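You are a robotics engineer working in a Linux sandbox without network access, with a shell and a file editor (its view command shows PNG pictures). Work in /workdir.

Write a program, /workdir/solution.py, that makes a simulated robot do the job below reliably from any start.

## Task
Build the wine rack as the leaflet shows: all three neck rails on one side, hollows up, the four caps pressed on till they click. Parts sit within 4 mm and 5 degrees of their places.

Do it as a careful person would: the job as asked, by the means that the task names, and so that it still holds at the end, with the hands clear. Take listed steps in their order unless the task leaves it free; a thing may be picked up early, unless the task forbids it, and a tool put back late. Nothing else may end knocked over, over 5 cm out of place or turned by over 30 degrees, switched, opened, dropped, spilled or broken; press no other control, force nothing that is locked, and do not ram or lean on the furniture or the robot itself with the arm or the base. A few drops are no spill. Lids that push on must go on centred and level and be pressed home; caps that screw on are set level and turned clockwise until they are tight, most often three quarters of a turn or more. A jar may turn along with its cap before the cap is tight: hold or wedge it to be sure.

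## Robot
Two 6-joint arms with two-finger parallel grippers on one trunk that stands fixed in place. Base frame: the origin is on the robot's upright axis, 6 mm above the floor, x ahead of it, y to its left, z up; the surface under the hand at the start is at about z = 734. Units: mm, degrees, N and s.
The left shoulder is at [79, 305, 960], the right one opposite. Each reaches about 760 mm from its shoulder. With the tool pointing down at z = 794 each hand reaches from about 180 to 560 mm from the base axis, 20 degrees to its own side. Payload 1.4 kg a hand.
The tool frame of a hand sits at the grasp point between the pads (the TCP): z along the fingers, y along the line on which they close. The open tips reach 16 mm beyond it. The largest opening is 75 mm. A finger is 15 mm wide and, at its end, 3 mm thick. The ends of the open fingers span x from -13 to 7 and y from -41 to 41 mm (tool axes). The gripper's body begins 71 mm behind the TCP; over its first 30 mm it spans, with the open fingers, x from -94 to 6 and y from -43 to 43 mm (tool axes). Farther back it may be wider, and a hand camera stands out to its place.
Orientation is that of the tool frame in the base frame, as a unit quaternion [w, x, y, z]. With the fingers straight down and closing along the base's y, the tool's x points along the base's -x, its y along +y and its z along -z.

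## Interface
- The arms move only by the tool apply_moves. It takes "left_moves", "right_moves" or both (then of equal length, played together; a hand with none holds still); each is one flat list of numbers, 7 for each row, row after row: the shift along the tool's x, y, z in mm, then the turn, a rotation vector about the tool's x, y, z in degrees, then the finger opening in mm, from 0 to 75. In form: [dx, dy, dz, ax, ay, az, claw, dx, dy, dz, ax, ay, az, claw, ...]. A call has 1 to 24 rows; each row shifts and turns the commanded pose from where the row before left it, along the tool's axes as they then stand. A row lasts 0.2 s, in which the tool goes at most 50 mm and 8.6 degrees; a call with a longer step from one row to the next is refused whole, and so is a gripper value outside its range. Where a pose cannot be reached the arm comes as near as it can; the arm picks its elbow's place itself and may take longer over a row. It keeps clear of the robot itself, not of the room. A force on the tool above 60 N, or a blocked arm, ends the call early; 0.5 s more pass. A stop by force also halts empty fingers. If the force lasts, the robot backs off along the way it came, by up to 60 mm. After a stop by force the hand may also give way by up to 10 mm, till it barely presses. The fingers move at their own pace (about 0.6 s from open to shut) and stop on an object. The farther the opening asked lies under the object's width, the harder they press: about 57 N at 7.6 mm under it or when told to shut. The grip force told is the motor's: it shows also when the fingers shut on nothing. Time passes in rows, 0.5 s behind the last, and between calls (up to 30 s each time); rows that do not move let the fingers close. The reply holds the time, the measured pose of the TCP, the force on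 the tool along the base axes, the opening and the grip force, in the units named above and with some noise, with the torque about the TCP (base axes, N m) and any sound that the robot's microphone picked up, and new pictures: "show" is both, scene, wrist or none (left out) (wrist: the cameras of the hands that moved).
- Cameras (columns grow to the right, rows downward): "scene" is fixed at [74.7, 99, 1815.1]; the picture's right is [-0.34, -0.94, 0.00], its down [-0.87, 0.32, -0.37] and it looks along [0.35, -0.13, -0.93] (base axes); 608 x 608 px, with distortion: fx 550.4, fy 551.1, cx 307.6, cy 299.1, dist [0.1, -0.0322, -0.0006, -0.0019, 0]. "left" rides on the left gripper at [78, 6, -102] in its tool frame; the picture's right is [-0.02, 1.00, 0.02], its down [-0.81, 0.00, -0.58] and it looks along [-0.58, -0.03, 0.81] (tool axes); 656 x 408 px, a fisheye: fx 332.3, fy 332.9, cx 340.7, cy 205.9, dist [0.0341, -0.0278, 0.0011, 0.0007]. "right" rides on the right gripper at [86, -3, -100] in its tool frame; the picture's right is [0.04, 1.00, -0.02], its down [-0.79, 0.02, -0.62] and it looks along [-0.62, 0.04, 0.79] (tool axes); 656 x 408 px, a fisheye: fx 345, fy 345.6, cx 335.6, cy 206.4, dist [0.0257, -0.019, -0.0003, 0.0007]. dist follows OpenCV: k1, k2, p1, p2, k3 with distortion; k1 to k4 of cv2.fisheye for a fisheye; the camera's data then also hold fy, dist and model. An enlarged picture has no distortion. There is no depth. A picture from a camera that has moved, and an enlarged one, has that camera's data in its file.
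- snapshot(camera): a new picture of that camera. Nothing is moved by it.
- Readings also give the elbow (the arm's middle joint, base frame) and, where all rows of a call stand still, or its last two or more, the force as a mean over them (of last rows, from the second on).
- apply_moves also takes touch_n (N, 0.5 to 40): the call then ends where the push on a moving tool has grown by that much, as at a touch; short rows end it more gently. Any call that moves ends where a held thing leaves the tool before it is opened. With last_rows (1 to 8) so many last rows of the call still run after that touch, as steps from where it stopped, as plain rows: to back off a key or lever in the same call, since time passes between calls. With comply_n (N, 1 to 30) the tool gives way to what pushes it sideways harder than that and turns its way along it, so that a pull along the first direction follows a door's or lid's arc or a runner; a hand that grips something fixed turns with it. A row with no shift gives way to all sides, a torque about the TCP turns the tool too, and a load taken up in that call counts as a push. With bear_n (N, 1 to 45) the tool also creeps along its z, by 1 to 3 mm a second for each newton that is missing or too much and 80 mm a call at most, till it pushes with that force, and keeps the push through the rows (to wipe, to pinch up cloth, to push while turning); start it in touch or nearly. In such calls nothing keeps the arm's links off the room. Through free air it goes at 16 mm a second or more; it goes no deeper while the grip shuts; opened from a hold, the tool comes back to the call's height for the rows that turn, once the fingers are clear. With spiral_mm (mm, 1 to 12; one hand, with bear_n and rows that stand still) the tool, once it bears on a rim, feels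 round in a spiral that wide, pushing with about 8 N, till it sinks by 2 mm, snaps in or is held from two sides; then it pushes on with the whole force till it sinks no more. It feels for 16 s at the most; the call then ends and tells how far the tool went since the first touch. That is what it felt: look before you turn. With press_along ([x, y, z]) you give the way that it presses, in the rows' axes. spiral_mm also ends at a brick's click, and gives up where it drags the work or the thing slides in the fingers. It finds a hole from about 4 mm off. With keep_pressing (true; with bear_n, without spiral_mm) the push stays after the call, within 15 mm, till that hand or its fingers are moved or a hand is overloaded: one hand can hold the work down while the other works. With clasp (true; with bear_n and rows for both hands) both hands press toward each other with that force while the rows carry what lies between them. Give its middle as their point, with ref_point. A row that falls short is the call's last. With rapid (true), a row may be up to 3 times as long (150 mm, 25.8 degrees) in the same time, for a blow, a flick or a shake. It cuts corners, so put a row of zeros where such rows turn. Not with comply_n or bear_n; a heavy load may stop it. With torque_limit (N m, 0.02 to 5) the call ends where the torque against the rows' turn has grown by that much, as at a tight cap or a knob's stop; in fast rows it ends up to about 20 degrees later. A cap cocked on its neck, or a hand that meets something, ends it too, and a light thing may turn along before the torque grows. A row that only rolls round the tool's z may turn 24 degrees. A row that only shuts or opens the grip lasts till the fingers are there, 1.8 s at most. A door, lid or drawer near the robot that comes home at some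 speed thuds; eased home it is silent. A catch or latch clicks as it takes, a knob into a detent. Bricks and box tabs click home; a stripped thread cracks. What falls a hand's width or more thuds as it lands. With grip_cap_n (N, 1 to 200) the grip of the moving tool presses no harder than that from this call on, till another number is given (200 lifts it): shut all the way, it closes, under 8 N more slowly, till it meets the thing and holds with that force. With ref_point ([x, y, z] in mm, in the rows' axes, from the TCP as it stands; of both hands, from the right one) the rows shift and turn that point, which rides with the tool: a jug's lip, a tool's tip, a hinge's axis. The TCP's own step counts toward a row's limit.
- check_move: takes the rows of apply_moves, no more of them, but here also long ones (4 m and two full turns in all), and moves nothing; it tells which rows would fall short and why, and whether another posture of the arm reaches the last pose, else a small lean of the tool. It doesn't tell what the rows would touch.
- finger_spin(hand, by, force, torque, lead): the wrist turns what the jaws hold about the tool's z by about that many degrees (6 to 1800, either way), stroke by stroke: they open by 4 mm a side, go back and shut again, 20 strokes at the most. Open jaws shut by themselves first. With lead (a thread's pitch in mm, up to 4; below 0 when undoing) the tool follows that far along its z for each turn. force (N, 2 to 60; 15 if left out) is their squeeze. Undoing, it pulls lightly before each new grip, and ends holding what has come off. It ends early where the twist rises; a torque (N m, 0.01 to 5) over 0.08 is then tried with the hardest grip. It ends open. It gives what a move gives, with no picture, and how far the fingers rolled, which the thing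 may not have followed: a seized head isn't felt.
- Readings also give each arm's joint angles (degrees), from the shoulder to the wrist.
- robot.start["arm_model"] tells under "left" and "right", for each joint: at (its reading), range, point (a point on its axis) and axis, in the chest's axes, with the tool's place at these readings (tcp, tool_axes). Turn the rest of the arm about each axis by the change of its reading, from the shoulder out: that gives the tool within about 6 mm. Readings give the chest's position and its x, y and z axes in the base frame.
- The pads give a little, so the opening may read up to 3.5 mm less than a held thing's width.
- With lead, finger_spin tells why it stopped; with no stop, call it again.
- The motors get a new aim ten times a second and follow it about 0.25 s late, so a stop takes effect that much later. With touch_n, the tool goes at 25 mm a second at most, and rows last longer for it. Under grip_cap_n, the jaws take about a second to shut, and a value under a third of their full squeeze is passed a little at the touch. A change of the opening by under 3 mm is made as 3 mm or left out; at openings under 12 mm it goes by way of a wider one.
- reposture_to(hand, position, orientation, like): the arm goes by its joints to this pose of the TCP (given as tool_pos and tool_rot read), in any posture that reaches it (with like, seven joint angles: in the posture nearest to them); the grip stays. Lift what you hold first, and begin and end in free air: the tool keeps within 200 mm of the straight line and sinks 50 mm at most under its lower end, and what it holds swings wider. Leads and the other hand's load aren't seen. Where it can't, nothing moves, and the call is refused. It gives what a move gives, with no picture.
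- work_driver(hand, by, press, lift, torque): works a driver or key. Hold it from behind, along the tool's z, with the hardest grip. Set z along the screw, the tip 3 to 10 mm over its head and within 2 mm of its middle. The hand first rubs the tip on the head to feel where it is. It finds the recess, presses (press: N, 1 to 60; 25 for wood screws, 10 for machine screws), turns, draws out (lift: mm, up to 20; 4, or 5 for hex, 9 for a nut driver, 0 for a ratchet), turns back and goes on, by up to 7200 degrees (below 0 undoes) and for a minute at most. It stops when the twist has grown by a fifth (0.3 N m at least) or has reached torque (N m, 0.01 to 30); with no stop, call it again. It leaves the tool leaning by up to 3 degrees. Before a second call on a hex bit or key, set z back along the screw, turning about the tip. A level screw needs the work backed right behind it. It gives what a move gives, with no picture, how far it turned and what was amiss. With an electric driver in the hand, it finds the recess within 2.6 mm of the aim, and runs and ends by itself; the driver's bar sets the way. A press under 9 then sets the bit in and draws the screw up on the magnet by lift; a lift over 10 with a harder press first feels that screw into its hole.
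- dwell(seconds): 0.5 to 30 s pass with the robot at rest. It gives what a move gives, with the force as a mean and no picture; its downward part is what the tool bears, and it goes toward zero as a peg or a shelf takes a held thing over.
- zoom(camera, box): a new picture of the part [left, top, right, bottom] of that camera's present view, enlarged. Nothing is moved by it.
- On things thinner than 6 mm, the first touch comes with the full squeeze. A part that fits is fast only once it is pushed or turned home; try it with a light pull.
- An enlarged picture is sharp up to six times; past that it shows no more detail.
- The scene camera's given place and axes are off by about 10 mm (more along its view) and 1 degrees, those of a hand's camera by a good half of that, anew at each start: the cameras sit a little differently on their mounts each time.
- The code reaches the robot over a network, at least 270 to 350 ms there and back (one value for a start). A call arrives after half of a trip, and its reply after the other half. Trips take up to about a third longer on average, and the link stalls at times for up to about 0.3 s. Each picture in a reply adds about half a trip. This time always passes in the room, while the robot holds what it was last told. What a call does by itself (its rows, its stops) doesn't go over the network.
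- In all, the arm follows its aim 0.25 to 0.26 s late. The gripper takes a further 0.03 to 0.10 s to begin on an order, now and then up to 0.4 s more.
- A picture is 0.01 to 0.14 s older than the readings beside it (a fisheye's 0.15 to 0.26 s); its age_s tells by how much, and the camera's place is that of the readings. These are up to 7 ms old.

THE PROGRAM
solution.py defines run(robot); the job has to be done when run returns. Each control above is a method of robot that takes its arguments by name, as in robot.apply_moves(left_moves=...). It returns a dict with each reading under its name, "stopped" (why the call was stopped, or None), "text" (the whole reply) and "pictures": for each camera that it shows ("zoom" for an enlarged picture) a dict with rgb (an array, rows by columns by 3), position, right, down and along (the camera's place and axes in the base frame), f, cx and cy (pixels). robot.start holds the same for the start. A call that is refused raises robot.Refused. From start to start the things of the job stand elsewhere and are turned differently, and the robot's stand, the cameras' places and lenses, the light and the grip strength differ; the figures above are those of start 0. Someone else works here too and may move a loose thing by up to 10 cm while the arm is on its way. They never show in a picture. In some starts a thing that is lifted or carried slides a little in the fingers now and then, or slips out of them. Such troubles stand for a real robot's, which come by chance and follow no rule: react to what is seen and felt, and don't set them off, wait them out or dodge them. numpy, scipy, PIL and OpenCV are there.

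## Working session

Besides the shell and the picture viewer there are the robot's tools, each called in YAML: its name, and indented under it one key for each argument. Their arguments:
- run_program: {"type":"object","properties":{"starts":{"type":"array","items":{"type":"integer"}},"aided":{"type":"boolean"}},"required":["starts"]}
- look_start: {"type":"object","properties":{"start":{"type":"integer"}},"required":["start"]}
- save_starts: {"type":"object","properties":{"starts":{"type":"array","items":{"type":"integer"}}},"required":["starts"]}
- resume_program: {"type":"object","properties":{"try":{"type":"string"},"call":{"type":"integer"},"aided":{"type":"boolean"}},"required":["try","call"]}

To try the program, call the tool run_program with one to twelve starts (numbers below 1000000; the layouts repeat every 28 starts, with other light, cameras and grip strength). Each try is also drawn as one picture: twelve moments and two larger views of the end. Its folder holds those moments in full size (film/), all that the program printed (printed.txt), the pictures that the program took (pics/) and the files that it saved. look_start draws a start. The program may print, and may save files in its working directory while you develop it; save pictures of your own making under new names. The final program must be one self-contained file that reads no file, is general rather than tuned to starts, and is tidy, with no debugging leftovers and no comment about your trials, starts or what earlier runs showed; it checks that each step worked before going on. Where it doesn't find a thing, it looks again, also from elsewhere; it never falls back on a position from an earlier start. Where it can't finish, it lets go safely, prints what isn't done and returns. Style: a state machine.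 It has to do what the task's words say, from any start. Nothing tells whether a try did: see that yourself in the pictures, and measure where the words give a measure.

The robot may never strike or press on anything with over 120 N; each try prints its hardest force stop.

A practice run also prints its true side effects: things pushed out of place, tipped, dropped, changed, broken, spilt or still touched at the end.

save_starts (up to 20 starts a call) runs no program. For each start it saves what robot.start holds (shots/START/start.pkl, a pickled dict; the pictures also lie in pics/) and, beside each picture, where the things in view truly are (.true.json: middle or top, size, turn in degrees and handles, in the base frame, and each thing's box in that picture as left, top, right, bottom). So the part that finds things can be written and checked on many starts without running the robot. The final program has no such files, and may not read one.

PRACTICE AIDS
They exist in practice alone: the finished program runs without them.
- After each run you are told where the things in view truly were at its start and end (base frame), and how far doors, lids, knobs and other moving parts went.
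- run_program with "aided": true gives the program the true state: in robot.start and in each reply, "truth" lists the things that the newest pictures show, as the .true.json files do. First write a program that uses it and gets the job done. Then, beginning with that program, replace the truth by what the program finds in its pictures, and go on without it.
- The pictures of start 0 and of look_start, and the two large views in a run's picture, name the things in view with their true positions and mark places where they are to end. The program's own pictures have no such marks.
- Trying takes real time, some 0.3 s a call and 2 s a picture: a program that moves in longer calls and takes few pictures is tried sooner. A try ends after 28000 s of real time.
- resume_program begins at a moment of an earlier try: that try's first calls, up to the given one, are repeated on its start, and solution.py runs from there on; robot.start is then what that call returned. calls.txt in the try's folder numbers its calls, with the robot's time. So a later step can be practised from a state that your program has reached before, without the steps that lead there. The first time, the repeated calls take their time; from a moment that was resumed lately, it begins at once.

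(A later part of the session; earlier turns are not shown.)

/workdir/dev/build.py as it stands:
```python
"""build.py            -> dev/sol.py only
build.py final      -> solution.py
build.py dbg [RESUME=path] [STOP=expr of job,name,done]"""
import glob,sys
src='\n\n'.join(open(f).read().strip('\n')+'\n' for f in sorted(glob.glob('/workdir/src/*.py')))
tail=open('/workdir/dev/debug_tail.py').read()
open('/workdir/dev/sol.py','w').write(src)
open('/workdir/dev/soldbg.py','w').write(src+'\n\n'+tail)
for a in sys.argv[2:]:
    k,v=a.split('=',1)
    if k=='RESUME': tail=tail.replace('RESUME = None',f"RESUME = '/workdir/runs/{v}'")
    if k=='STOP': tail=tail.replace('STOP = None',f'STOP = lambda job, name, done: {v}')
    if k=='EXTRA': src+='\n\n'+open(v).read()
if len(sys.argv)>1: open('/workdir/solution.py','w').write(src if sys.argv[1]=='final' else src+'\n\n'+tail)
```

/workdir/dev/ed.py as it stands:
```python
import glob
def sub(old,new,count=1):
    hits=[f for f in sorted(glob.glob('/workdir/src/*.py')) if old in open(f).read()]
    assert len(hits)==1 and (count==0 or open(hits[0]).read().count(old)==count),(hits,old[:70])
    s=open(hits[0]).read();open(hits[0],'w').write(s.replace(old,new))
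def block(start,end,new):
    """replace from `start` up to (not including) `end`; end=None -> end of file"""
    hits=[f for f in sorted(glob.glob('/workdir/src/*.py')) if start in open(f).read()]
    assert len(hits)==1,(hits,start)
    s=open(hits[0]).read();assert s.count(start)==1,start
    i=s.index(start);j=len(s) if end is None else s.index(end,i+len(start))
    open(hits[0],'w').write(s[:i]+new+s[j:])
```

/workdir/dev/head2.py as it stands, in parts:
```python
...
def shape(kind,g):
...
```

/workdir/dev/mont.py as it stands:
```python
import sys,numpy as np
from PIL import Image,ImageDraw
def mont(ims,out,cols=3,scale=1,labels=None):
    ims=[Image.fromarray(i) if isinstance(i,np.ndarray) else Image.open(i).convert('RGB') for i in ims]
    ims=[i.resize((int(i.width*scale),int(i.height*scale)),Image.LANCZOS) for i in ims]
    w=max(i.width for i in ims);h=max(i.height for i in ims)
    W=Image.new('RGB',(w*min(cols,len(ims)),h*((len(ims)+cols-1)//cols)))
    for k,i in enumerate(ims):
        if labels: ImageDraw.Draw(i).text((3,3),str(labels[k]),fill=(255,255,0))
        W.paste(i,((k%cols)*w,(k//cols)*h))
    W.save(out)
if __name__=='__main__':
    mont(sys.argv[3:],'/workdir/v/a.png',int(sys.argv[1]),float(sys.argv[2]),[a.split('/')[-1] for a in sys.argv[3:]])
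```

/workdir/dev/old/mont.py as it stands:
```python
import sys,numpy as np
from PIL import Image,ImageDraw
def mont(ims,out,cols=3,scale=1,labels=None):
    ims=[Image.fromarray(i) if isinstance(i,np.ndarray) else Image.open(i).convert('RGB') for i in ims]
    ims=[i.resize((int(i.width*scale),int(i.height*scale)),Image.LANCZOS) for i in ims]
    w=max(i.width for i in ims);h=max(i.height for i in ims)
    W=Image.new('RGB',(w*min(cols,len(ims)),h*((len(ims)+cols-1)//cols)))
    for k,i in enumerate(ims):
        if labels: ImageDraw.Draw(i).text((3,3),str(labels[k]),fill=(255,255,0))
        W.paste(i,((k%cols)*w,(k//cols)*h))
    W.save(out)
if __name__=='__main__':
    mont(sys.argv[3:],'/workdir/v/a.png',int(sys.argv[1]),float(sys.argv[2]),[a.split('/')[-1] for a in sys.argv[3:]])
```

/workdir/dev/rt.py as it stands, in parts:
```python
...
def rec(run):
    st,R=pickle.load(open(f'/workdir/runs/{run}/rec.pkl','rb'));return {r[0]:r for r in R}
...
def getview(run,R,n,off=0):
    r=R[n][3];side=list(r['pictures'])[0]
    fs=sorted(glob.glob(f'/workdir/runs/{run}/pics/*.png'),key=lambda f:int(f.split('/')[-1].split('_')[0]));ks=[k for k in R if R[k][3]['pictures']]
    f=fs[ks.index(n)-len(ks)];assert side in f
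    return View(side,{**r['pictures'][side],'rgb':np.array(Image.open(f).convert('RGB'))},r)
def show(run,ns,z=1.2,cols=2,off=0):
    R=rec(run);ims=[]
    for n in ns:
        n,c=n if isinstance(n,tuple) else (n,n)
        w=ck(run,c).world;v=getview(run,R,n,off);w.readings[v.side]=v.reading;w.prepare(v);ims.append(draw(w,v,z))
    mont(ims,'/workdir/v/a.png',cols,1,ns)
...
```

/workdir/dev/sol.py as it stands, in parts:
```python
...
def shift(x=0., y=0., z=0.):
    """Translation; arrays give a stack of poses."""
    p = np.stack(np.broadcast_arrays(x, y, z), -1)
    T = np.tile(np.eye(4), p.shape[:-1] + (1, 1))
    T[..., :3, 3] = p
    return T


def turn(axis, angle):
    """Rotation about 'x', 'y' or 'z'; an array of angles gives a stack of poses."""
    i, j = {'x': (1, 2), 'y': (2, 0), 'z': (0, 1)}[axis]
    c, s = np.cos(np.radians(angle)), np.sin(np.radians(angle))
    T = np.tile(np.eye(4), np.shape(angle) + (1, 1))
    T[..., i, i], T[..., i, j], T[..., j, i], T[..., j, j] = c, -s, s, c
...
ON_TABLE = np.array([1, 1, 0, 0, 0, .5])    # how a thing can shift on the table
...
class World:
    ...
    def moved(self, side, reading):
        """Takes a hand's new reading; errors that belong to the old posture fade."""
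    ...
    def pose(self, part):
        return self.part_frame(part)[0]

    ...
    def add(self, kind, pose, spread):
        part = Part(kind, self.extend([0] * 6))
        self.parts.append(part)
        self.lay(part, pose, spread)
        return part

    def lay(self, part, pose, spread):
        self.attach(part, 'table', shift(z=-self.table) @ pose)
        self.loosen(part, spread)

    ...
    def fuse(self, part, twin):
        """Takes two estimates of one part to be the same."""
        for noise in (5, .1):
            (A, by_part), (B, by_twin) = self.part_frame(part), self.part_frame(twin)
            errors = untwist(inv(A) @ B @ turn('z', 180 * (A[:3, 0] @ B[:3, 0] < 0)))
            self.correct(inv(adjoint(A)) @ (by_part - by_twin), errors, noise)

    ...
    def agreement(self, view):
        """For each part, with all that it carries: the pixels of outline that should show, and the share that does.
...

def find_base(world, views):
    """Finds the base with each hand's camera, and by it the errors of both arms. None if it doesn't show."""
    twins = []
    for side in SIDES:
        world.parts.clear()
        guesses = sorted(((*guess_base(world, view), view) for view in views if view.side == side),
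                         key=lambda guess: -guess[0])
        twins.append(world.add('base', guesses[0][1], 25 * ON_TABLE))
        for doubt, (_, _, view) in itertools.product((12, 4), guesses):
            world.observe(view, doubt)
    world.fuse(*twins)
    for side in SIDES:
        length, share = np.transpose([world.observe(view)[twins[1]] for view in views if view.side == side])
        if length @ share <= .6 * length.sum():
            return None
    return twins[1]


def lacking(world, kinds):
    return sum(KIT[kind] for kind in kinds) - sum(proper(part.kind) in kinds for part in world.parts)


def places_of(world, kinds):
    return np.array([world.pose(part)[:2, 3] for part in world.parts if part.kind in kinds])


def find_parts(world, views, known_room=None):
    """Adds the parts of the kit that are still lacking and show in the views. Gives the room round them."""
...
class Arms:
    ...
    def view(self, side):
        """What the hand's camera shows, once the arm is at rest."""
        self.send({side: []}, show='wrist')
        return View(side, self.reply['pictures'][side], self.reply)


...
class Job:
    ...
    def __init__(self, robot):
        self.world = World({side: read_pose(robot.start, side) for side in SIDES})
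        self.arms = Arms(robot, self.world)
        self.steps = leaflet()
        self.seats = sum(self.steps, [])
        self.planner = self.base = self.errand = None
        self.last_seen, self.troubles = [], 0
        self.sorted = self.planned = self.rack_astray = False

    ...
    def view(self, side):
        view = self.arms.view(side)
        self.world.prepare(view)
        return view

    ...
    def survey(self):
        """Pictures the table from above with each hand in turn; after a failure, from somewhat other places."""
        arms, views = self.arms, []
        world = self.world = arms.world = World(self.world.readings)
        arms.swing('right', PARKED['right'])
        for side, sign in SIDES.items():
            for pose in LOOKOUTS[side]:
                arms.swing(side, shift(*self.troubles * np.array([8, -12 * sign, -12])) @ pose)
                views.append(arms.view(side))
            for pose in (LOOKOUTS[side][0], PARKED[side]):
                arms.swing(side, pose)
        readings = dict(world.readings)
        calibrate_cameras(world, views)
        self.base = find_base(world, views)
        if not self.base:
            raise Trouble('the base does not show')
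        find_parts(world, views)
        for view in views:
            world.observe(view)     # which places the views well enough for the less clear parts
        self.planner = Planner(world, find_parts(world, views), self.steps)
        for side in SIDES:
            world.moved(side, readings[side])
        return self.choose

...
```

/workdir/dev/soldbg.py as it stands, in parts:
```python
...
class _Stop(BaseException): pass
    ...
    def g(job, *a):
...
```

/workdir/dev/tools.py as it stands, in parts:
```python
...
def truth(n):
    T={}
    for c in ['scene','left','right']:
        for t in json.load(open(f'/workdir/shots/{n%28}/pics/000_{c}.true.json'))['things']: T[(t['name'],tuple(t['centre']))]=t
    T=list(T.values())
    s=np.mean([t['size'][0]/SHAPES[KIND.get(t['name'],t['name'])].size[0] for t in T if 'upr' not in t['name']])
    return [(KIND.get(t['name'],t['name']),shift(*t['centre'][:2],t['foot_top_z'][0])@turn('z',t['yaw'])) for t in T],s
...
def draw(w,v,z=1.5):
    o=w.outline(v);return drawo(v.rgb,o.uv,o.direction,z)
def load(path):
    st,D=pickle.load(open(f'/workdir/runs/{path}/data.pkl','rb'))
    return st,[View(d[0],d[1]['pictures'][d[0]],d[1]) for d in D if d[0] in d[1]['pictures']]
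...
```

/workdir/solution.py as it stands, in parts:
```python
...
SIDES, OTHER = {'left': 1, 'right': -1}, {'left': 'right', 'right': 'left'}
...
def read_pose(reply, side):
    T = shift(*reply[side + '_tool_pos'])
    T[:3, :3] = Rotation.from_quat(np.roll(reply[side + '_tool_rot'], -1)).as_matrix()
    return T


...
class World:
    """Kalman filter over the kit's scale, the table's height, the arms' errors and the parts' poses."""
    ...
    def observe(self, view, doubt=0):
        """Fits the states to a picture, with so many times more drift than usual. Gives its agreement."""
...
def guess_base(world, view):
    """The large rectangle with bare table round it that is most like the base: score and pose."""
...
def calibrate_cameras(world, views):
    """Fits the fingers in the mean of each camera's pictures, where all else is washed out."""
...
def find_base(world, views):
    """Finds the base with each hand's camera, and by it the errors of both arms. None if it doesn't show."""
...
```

```bash
cd /workdir; cp dev/final_042.py solution.py; grep -v '^$' runs/043_start245/printed.txt | sed -n '36,48p' | cut -c1-200; cd dev; cat tools.py | head -60; cat > t85.py <<'E'
from rt import *
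import sys
run=sys.argv[1]
st,R=pickle.load(open(f'/workdir/runs/{run}/rec.pkl','rb'));R={r[0]:r for r in R}
w=World({s:read_pose(st,s) for s in SIDES});ns=[n for n in R if n<=37 and R[n][3]['pictures']];V=[getview(run,R,n) for n in ns]
calibrate_cameras(w,V);print(w.table_redness)
for n,v in zip(ns,V):
    s,p=guess_base(w,v);print(n,v.side,round(s,2),p[:3,3],np.degrees(np.arctan2(p[1,0],p[0,0])).round(),'grain',round(v.grain,2),'bare',v.bare[v.open].mean().round(2))
b=find_base(w,V);print(b is not None,w.scale,w.table)
ims=[]
for n,v in zip(ns,V):
    print(n,v.side,[np.round(x,2) for x in w.observe(v).values()]);ims.append(draw(w,v,.6))
mont(ims,'/workdir/v/a.png',4,1,ns)
E
python t85.py 043_start245
```

```text
  35 r22 gap75.1 F[3.0 0.3 1.1] 
  36 r2 gap75.1 F[2.7 0.5 1.0] 
  37 r15 gap75.1 F[0.0 0.3 -0.2] 
  38 r23 gap75.1 F[1.1 -1.9 1.1] 
TROUBLE the base does not show ['survey']
Trouble: the base does not show.
SURVEY #38 done 0 t90 
  39 r11 gap75.1 F[1.1 2.9 -1.9] 
TROUBLE something holds up the right hand ['survey', 'swing', 'follow', 'check_free']
Trouble: something holds up the right hand.
SURVEY #39 done 0 t99 
  40 r11 gap75.1 F[1.1 -1.6 1.5] 
  41 l18 gap75.1 F[-2.8 -0.0 -1.3] 
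import os
os.environ['OMP_NUM_THREADS']=os.environ['OPENBLAS_NUM_THREADS']='1'
from sol import *
import pickle,json,time,sys
from mont import mont
np.set_printoptions(suppress=True,precision=2,linewidth=200)
KIND={'wine rack base':'base','rack upright':'lower upright'}
def truth(n):
    T={}
    for c in ['scene','left','right']:
        for t in json.load(open(f'/workdir/shots/{n%28}/pics/000_{c}.true.json'))['things']: T[(t['name'],tuple(t['centre']))]=t
    T=list(T.values())
    s=np.mean([t['size'][0]/SHAPES[KIND.get(t['name'],t['name'])].size[0] for t in T if 'upr' not in t['name']])
    return [(KIND.get(t['name'],t['name']),shift(*t['centre'][:2],t['foot_top_z'][0])@turn('z',t['yaw'])) for t in T],s
def drawo(rgb,uv,d,z=1.5,gamma=.7):
    im=cv2.resize((255*(rgb/255.)**gamma).astype(np.uint8),None,fx=z,fy=z,interpolation=cv2.INTER_CUBIC)
    for u,t in zip(uv,d):
        a,b=((u-t*.7+.5)*z-.5)*16,((u+t*.7+.5)*z-.5)*16
        cv2.line(im,tuple(a.astype(int)),tuple(b.astype(int)),(0,255,255),1,cv2.LINE_AA,4)
    return im
def draw(w,v,z=1.5):
    o=w.outline(v);return drawo(v.rgb,o.uv,o.direction,z)
def load(path):
    st,D=pickle.load(open(f'/workdir/runs/{path}/data.pkl','rb'))
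    return st,[View(d[0],d[1]['pictures'][d[0]],d[1]) for d in D if d[0] in d[1]['pictures']]
COL={'base':(200,160,60),'neck rail':(255,120,120),'bottle rail':(255,200,120),'lower upright':(255,255,255),'upper upright':(255,255,0),'side tie':(120,200,255),'cap':(255,0,255)}
def topdown(w,room,ghosts=(),z=1.6,pts=None):
    im=(np.dstack([(room.tall<0)*.5,(room.rim>0)*.25,(room.holder<0)*.7])*255).astype(np.uint8)
    im=cv2.resize(im,None,fx=z,fy=z,interpolation=cv2.INTER_NEAREST)
    P=lambda p:(((np.asarray(p)[...,:2]-MAP[0,0])/CELL+.5)*z)[...,::-1].round().astype(np.int32)
    for things,g in(([(p.kind,w.pose(p)) for p in w.parts],0),(ghosts,1)):
        for k,T in things:
            b=carry(T,SHAPES[k].box*w.scale)[[0,2,6,4]]
            cv2.polylines(im,[P(b)],True,(0,255,0) if g else COL[k],1)
    cv2.polylines(im,[P([(60,-458),(156,-458),(156,458),(60,458)])],False,(128,128,128))
    if pts is not None:
        for p in P(pts): cv2.circle(im,tuple(map(int,p)),1,(255,255,0),-1)
    return np.ascontiguousarray(im[:int(250*z),int(30*z):int(490*z)][::-1,::-1])
{'left': np.float32(0.009999998), 'right': np.float32(0.11)}
4 left 1.23 [348. 216. 735.] 0.0 grain 0.72 bare 0.43
6 left 0.9 [336. 222. 735.] 0.0 grain 0.68 bare 0.39
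8 left 0.82 [684. 420. 735.] 12.0 grain 0.67 bare 0.49
10 left 0.9 [336. 216. 735.] 0.0 grain 0.71 bare 0.44
12 left 0.6 [678. 432. 735.] 18.0 grain 0.62 bare 0.49
14 left 1.08 [336. 228. 735.] 0.0 grain 0.66 bare 0.41
16 left 0.73 [336. 228. 735.] 0.0 grain 0.6 bare 0.44
18 left 1.21 [330. 222. 735.] 0.0 grain 0.6 bare 0.39
22 right 1.01 [390. 270. 735.] 0.0 grain 0.44 bare 0.24
24 right 0.55 [ 618. -378.  735.] 6.0 grain 0.41 bare 0.19
26 right 0.5 [ 660. -366.  735.] 6.0 grain 0.39 bare 0.19
28 right 0.8 [732. 462. 735.] 6.0 grain 0.41 bare 0.29
30 right 1.09 [366. 294. 735.] 0.0 grain 0.47 bare 0.41
32 right 0.99 [366. 282. 735.] 0.0 grain 0.46 bare 0.36
34 right 0.56 [1014.  354.  735.] 0.0 grain 0.44 bare 0.43
36 right 0.63 [1014.   90.  735.] 90.0 grain 0.39 bare 0.23
False 0.8630540350208128 772.2552962305327
4 left [array([255.03,   0.03])]
6 left [array([394.8 ,   0.03])]
8 left [array([283.2 ,   0.03])]
10 left [array([0, 0])]
12 left [array([0, 0])]
14 left [array([5.47, 0.52])]
16 left [array([89.  ,  0.21])]
18 left [array([368.33,   0.04])]
22 right [array([259.61,   0.42])]
24 right [array([0, 0])]
26 right [array([0, 0])]
28 right [array([181.13,   0.2 ])]
30 right [array([280.29,   0.1 ])]
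32 right [array([299.45,   0.31])]
34 right [array([185.86,   0.34])]
36 right [array([0, 0])]
```

View /workdir/v/a.png

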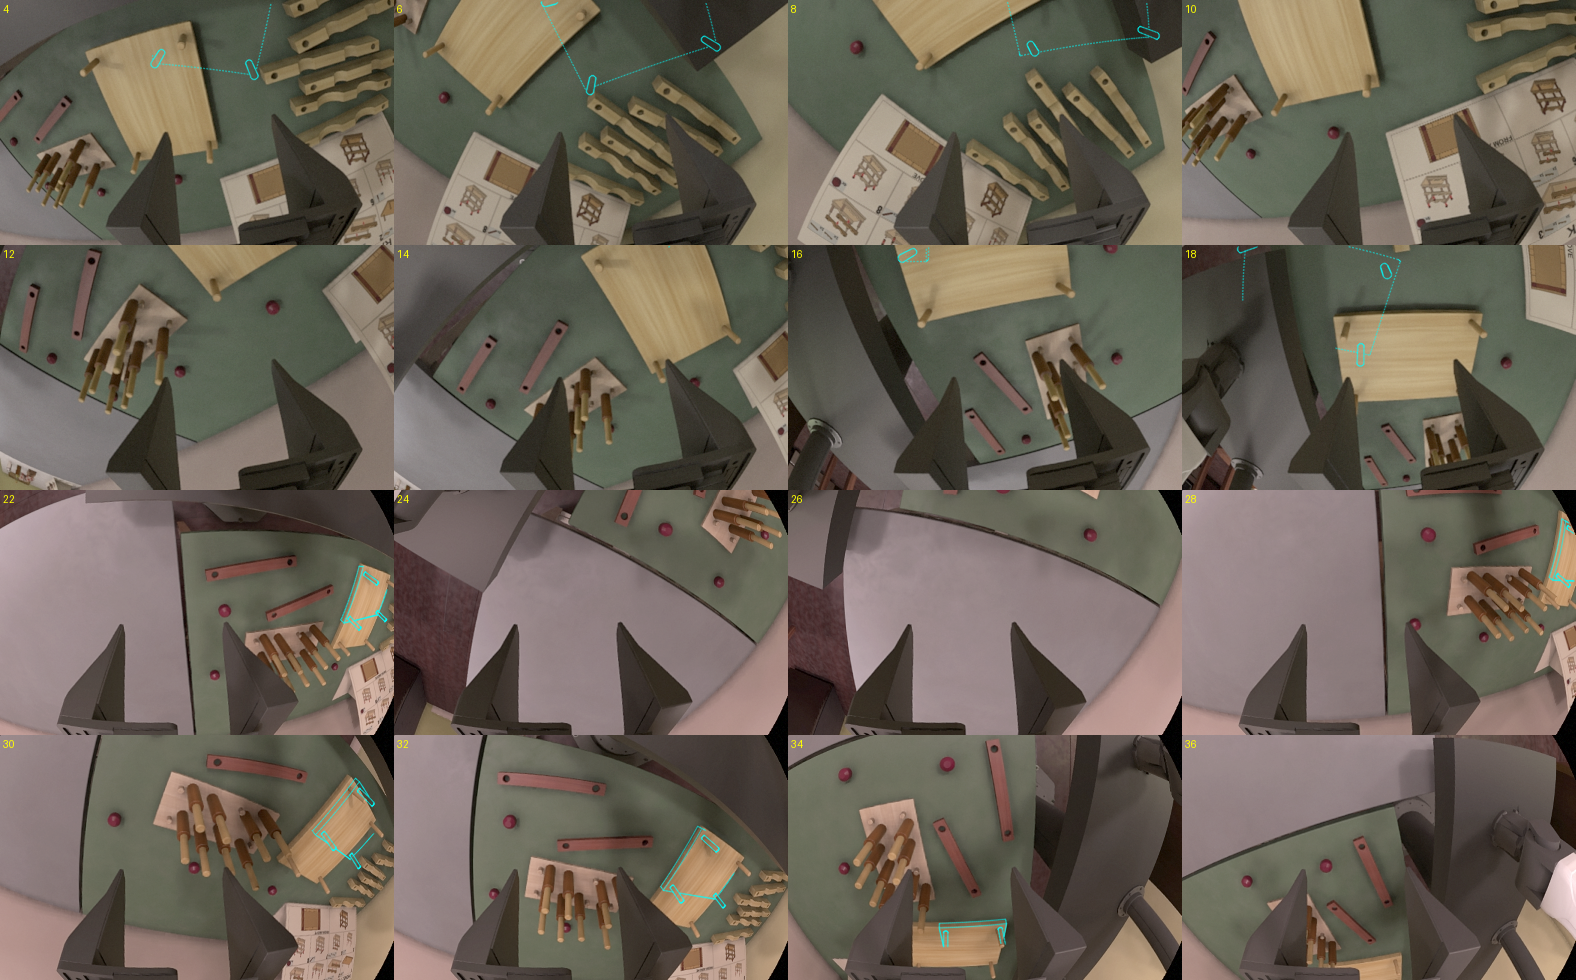

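```bash
cd /workdir/dev; cat > t86.py <<'E'
from rt import *
import sys
run=sys.argv[1]
st,R=pickle.load(open(f'/workdir/runs/{run}/rec.pkl','rb'));R={r[0]:r for r in R}
w=World({s:read_pose(st,s) for s in SIDES});ns=[n for n in R if n<=37 and R[n][3]['pictures']];V=[getview(run,R,n) for n in ns]
calibrate_cameras(w,V)
def tot(w,side,p):
    l,s=np.transpose([w.agreement(v)[p] for v in V if v.side==side]);return (l@s/l.sum()).round(2)
for side in SIDES:
    w.parts.clear()
    G=sorted(((*guess_base(w,v),v) for v in V if v.side==side),key=lambda g:-g[0])
    p=w.add('base',G[0][1],25*ON_TABLE);x,c=w.x.copy(),w.cov.copy()
    for k in range(1 if side=='left' else 6):
        t=time.time();w.x,w.cov=x.copy(),c.copy();w.lay(p,G[k%3][1],25*ON_TABLE);log=[]
        for doubt,(_,_,v) in itertools.product((12,4),[G[k%3]]+[g for g in G if g is not G[k%3]]):
            a=w.observe(v,doubt)[p];log.append(round(float(a[1]),2))
        print(side,k,tot(w,side,p),log,w.pose(p)[:3,3],round(w.scale,3),w.x[w.arm[side]['offset']],f'{time.time()-t:.1f}s')
E
python t86.py 043_start245
```

```text
left 0 0.73 [0.94, 0.97, 0.97, 0.96, 0.93, 0.96, 0.98, 0.99, 0.94, 0.97, 0.97, 0.96, 0.93, 0.96, 0.98, 0.99] [342.1  221.51 741.19] 0.949 [ 0.    0.34  0.41 -1.74  0.08  0.83] 1.5s
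right 0 0.22 [0.31, 0.38, 0.46, 0.22, 0.0, 0.0, 0.33, 0.0, 0.31, 0.37, 0.45, 0.23, 0.0, 0.0, 0.31, 0.0] [293.49 317.53 748.4 ] 0.928 [-0.26 -0.48  0.8  -0.74 -0.95 -3.13] 1.0s
right 1 0.21 [0.36, 0.35, 0.45, 0.25, 0.0, 0.0, 0.36, 0.0, 0.36, 0.35, 0.46, 0.29, 0.0, 0.0, 0.3, 0.0] [294.77 320.53 747.22] 0.931 [-0.3  -0.44  0.94 -0.83 -0.82 -3.43] 0.9s
right 2 0.88 [0.98, 0.96, 0.95, 0.93, 0.0, 0.0, 0.9, 0.0, 0.98, 0.96, 0.95, 0.93, 0.0, 0.0, 0.93, 0.0] [348.12 224.86 740.11] 0.95 [-0.15  0.53 -0.15  2.33  1.75 -1.45] 1.0s
right 3 0.19 [0.34, 0.37, 0.46, 0.28, 0.0, 0.0, 0.34, 0.0, 0.35, 0.36, 0.46, 0.3, 0.0, 0.0, 0.3, 0.0] [293.54 320.68 746.74] 0.932 [-0.24 -0.45  0.84 -0.81 -0.79 -3.27] 0.9s
right 4 0.24 [0.45, 0.32, 0.51, 0.19, 0.0, 0.0, 0.32, 0.0, 0.45, 0.29, 0.5, 0.25, 0.0, 0.0, 0.3, 0.0] [289.84 321.26 746.49] 0.932 [-0.26 -0.32  0.06  0.39 -0.85 -3.34] 0.9s
right 5 0.88 [0.98, 0.96, 0.95, 0.93, 0.0, 0.0, 0.9, 0.0, 0.98, 0.96, 0.95, 0.93, 0.0, 0.0, 0.93, 0.0] [348.12 224.86 740.11] 0.95 [-0.15  0.53 -0.15  2.33  1.75 -1.45] 0.9s
```

```bash
cd /workdir/dev; ls ../runs/042_start250/film; cat > ends.py <<'E'
"""ends.py PREFIX: last scene frame of each run, cropped -> /workdir/v/a.png"""
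import sys,glob,numpy as np,cv2
from PIL import Image
from mont import mont
ims,names=[],[]
for d in sorted(glob.glob(f'/workdir/runs/{sys.argv[1]}*')):
    f=sorted(glob.glob(d+'/film/*'))
    f=[x for x in f if 'end' not in x][-1]
    im=np.array(Image.open(f).convert('RGB'));h,w=im.shape[:2]
    im=(255*(im/max(120,np.percentile(im,99.5))).clip(0,1)**.8).astype(np.uint8)
    ims.append(cv2.resize(im[int(h*.12):int(h*.80),int(w*.16):int(w*.84)],(480,480),interpolation=cv2.INTER_CUBIC));names.append(d.split('start')[1])
mont(ims,'/workdir/v/a.png',4,1,names)
E
python ends.py 042
```

```text
00_0s.png
01_49s.png
02_102s.png
03_204s.png
04_321s.png
05_517s.png
06_847s.png
07_1043s.png
08_1289s.png
09_1588s.png
10_1956s.png
11_2303s.png
```

View /workdir/v/a.png

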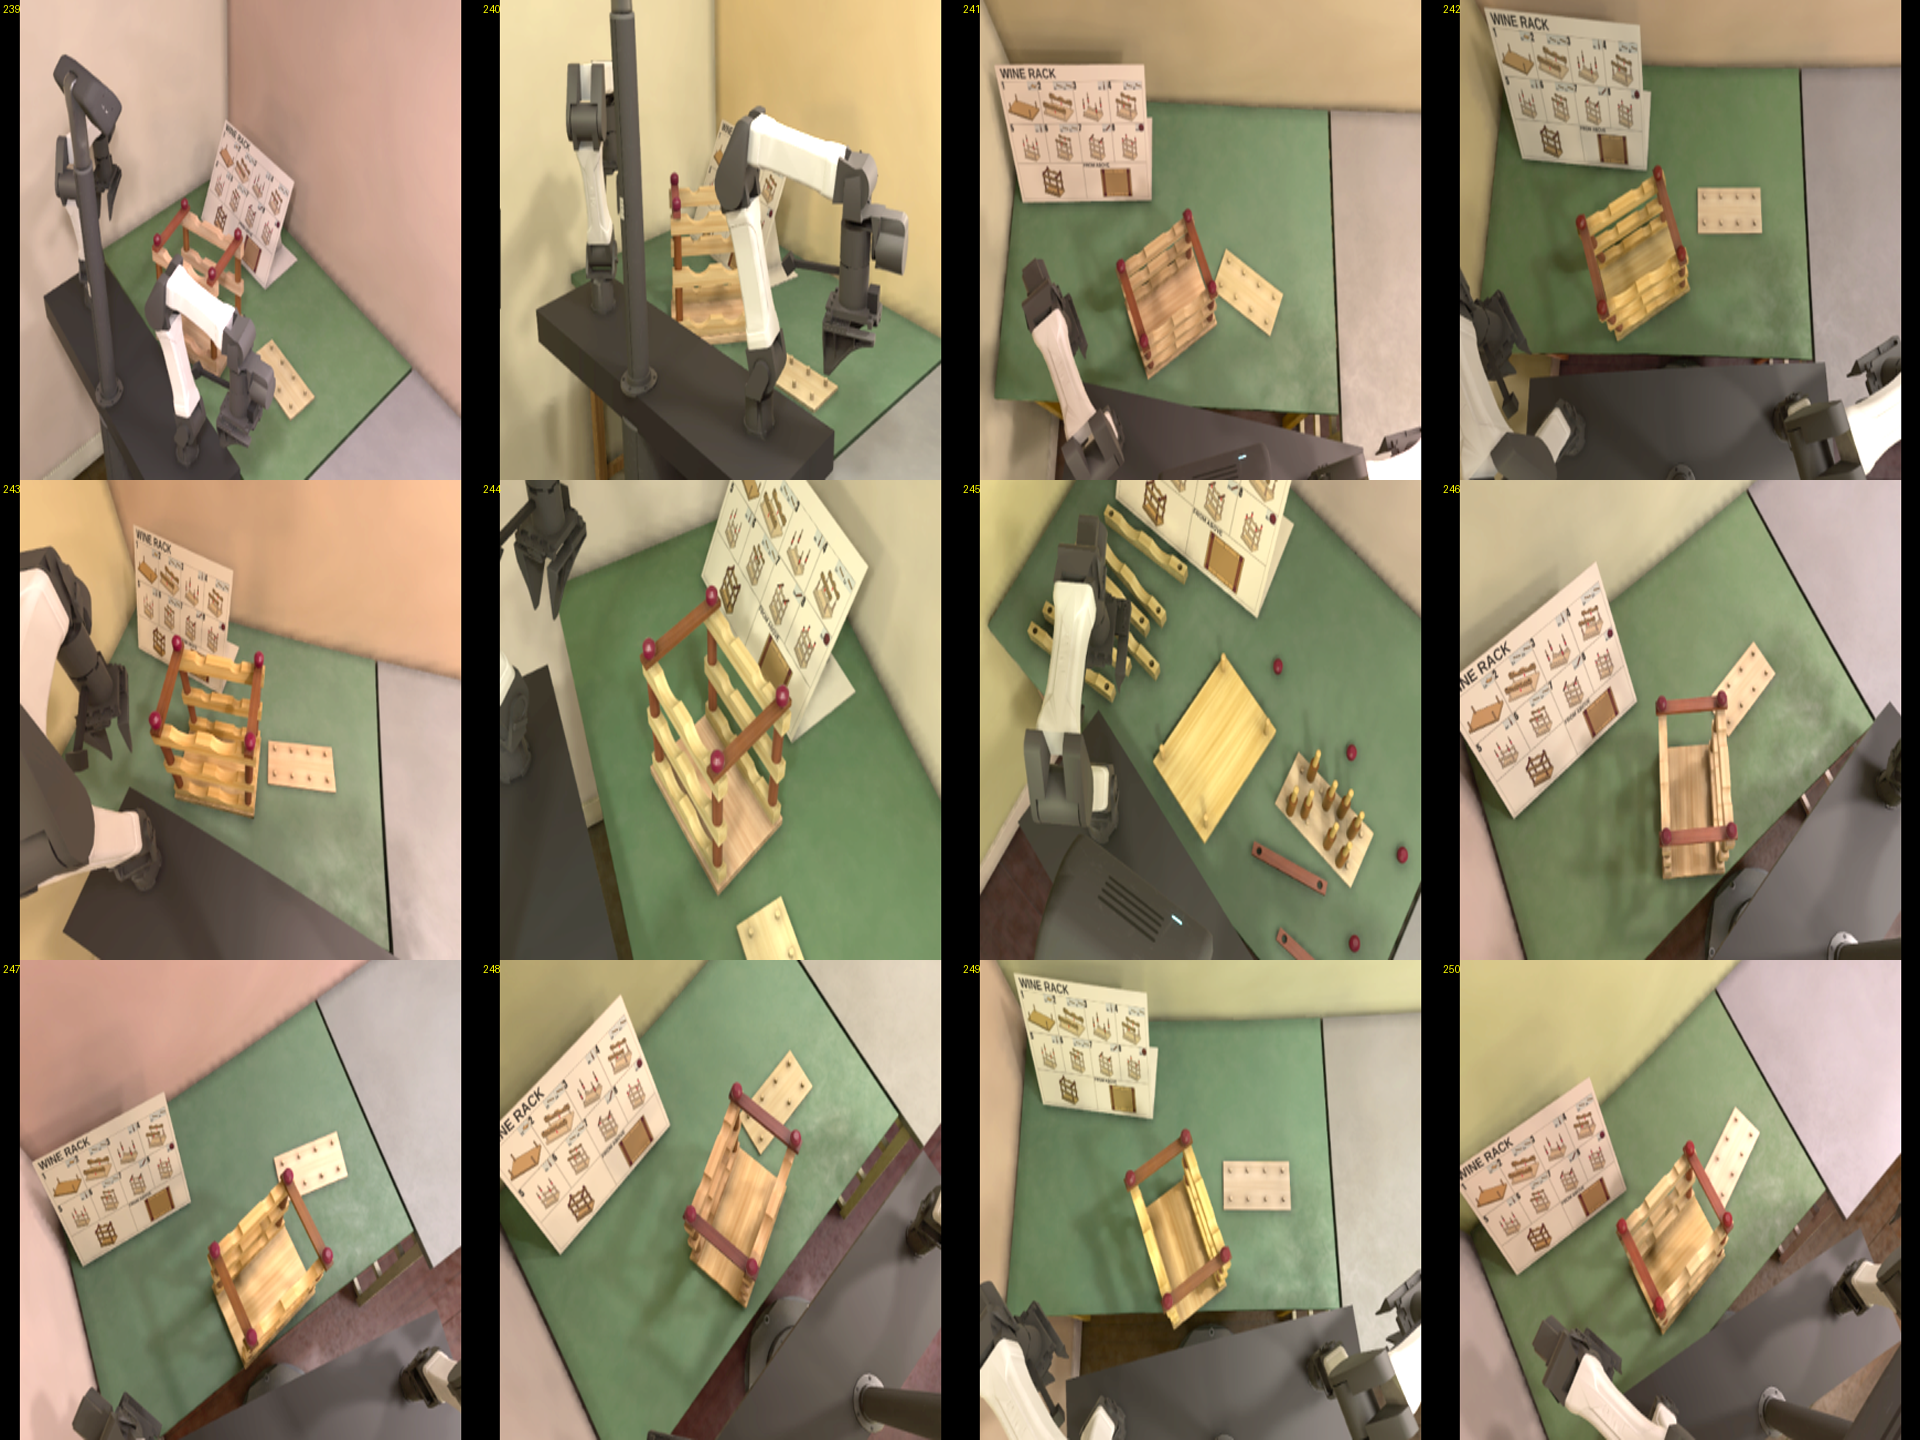

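```bash
cd /workdir/dev; cat > e1.py <<'E'
from ed import *
block("def find_base(world, views):","def lacking(",'''def find_base(world, views):
    """Finds the base with each hand's camera, and by it the errors of both arms. None if it doesn't show."""
    def fit(own, doubt=0):
        length, share = np.transpose([world.observe(view, doubt)[twins[-1]] for view in own])
        return length @ share / (length.sum() + 1)

    twins = []
    for side in SIDES:
        world.parts.clear()
        _, poses, own = zip(*sorted(((*guess_base(world, view), view) for view in views if view.side == side),
                                    key=lambda guess: -guess[0]))
        seeds = [(world.pose(twin), 0) for twin in twins] + [(poses[i], i) for i in range(4)]
        twins.append(world.add('base', poses[0], 0))
        prior, fits = (world.x, world.cov), []
        for pose, first in seeds:
            world.x, world.cov = (values.copy() for values in prior)
            world.lay(twins[-1], pose, 25 * ON_TABLE)
            fit(own[first:] + own[:first], 12)
            fits.append((fit(own, 4), twins[-1].anchor, world.x, world.cov))
            if fits[-1][0] > .85:
                break
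        _, twins[-1].anchor, world.x, world.cov = max(fits, key=lambda trial: trial[0])
    world.fuse(*twins)
    return twins[1] if all(fit([view for view in views if view.side == side]) > .6 for side in SIDES) else None


''')
sub("        self.world = World({side: read_pose(robot.start, side) for side in SIDES})\n","        self.world = World(read_poses(robot.start))\n")
sub("""        world = self.world = arms.world = World(self.world.readings)
""","""        world = self.world = arms.world = World(read_poses(arms.reply))
""")
sub("""        readings = dict(world.readings)
        calibrate_cameras""","""        calibrate_cameras""")
sub("""        for side in SIDES:
            world.moved(side, readings[side])
        return self.choose""","""        for side, reading in read_poses(arms.reply).items():
            world.moved(side, reading)
        return self.choose""")
sub("""            for side in SIDES:
                self.world.moved(side, read_pose(self.reply, side))
""","""            for side, reading in read_poses(self.reply).items():
                self.world.moved(side, reading)
""")
sub("""    return T


class View:""","""    return T


def read_poses(reply):
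    return {side: read_pose(reply, side) for side in SIDES}


class View:""")
E
python e1.py; python build.py; cat > t87.py <<'E'
from rt import *
import sys,time
for run in sum((runs(p) for p in sys.argv[1:]),[]):
    try: st,R=pickle.load(open(f'/workdir/runs/{run}/rec.pkl','rb'))
    except Exception: continue
    R={r[0]:r for r in R}
    w=World(read_poses(st));V=[getview(run,R,n) for n in R if n<=37 and R[n][3]['pictures']]
    t=time.time();calibrate_cameras(w,V);b=find_base(w,V);t=time.time()-t
    if not b: print(run,'NO BASE');continue
    T,s=truth(int(run.split('start')[1]));sh=[]
    for side in SIDES:
        l,a=np.transpose([w.observe(v)[b] for v in V if v.side==side]);sh.append(l@a/l.sum())
    print(run[-3:],np.round(sh,2),(w.pose(b)-T[0][1])[:2,3].round(),round(w.scale-s,3),f'{t:.0f}s',end=' | ',flush=True)
E
(python t87.py 043 041 040 > /tmp/a.txt & python t87.py 037 033 > /tmp/b.txt; wait); cat /tmp/a.txt /tmp/b.txt
```

```text
245 [0.97 0.95] [ 0. -1.] -0.0 15s | 222 [0.93 0.94] [ 1. -1.] 0.001 16s | 226 [0.97 0.95] [ 0. -0.] 0.002 16s | 230 [0.94 0.97] [ 0. -1.] 0.002 16s | 232 [0.97 0.93] [ 1. -1.] 0.005 16s | 233 [0.97 0.96] [-0. -0.] 0.0 16s | 234 [0.91 0.93] [ 1. -1.] 0.002 16s | 235 [0.93 0.96] [ 0. -1.] 0.001 15s | 236 [0.97 0.9 ] [ 1. -1.] 0.001 16s | 237 [0.96 0.93] [ 1. -0.] 0.003 16s | 238 [0.98 0.92] [1. 1.] 0.003 16s | 222 [0.93 0.95] [ 1. -1.] 0.0 16s | 223 [0.94 0.9 ] [ 1. -0.] 0.004 16s | 224 [0.91 0.97] [ 1. -2.] 0.003 17s | 225 [0.95 0.96] [ 2. -0.] 0.005 16s | 226 [0.97 0.97] [-0. -0.] 0.0 15s | 227 [0.98 0.98] [-0. -1.] 0.002 14s | 228 [0.91 0.92] [-1. -2.] 0.0 15s | 229 [0.93 0.85] [0. 0.] 0.0 16s | 230 [0.9  0.98] [ 0. -1.] 0.004 16s | 231 [0.91 0.91] [-0. -0.] 0.0 14s | 210 [0.97 0.96] [1. 1.] 0.005 16s | 212 [0.95 0.94] [ 0.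 -1.] 0.001 15s | 214 [0.97 0.98] [-0. -1.] 0.0 16s | 215 [0.92 0.88] [-0. -1.] -0.002 15s | 216 [0.93 0.94] [ 1. -0.] 0.003 17s | 217 [0.97 0.92] [ 0. -1.] 0.0 16s | 218 [0.87 0.97] [ 1. -1.] 0.002 16s | 219 [0.98 0.93] [-1. -1.] -0.0 16s | 220 [0.9  0.89] [ 1. -1.] 0.002 16s | 221 [0.94 0.96] [-1. -0.] 0.001 16s | 200 [0.92 0.89] [-0. -2.] 0.001 16s | 201 [0.95 0.85] [ 1. -0.] -0.0 17s | 206 [0.95 0.93] [ 1. -1.] 0.002 15s | 207 [0.94 0.98] [ 0. -1.] 0.003 16s | 208 [0.97 0.92] [ 1. -1.] 0.0 15s | 209 [0.98 0.95] [ 1. -1.] 0.001 15s | 210 [0.97 0.96] [1. 1.] 0.004 14s | 211 [0.87 0.94] [ 0. -0.] 0.003 15s | 212 [0.95 0.94] [ 0. -1.] 0.001 15s | 213 [0.98 0.86] [ 1. -0.] 0.002 14s | 
```

```bash
cd /workdir; python dev/build.py final; cp solution.py dev/final_044.py; python dev/build.py dbg; cp -r src dev/src_044; df -h /workdir | tail -1
```

```text
/dev/vda        252G   12G   70G  15% /
```

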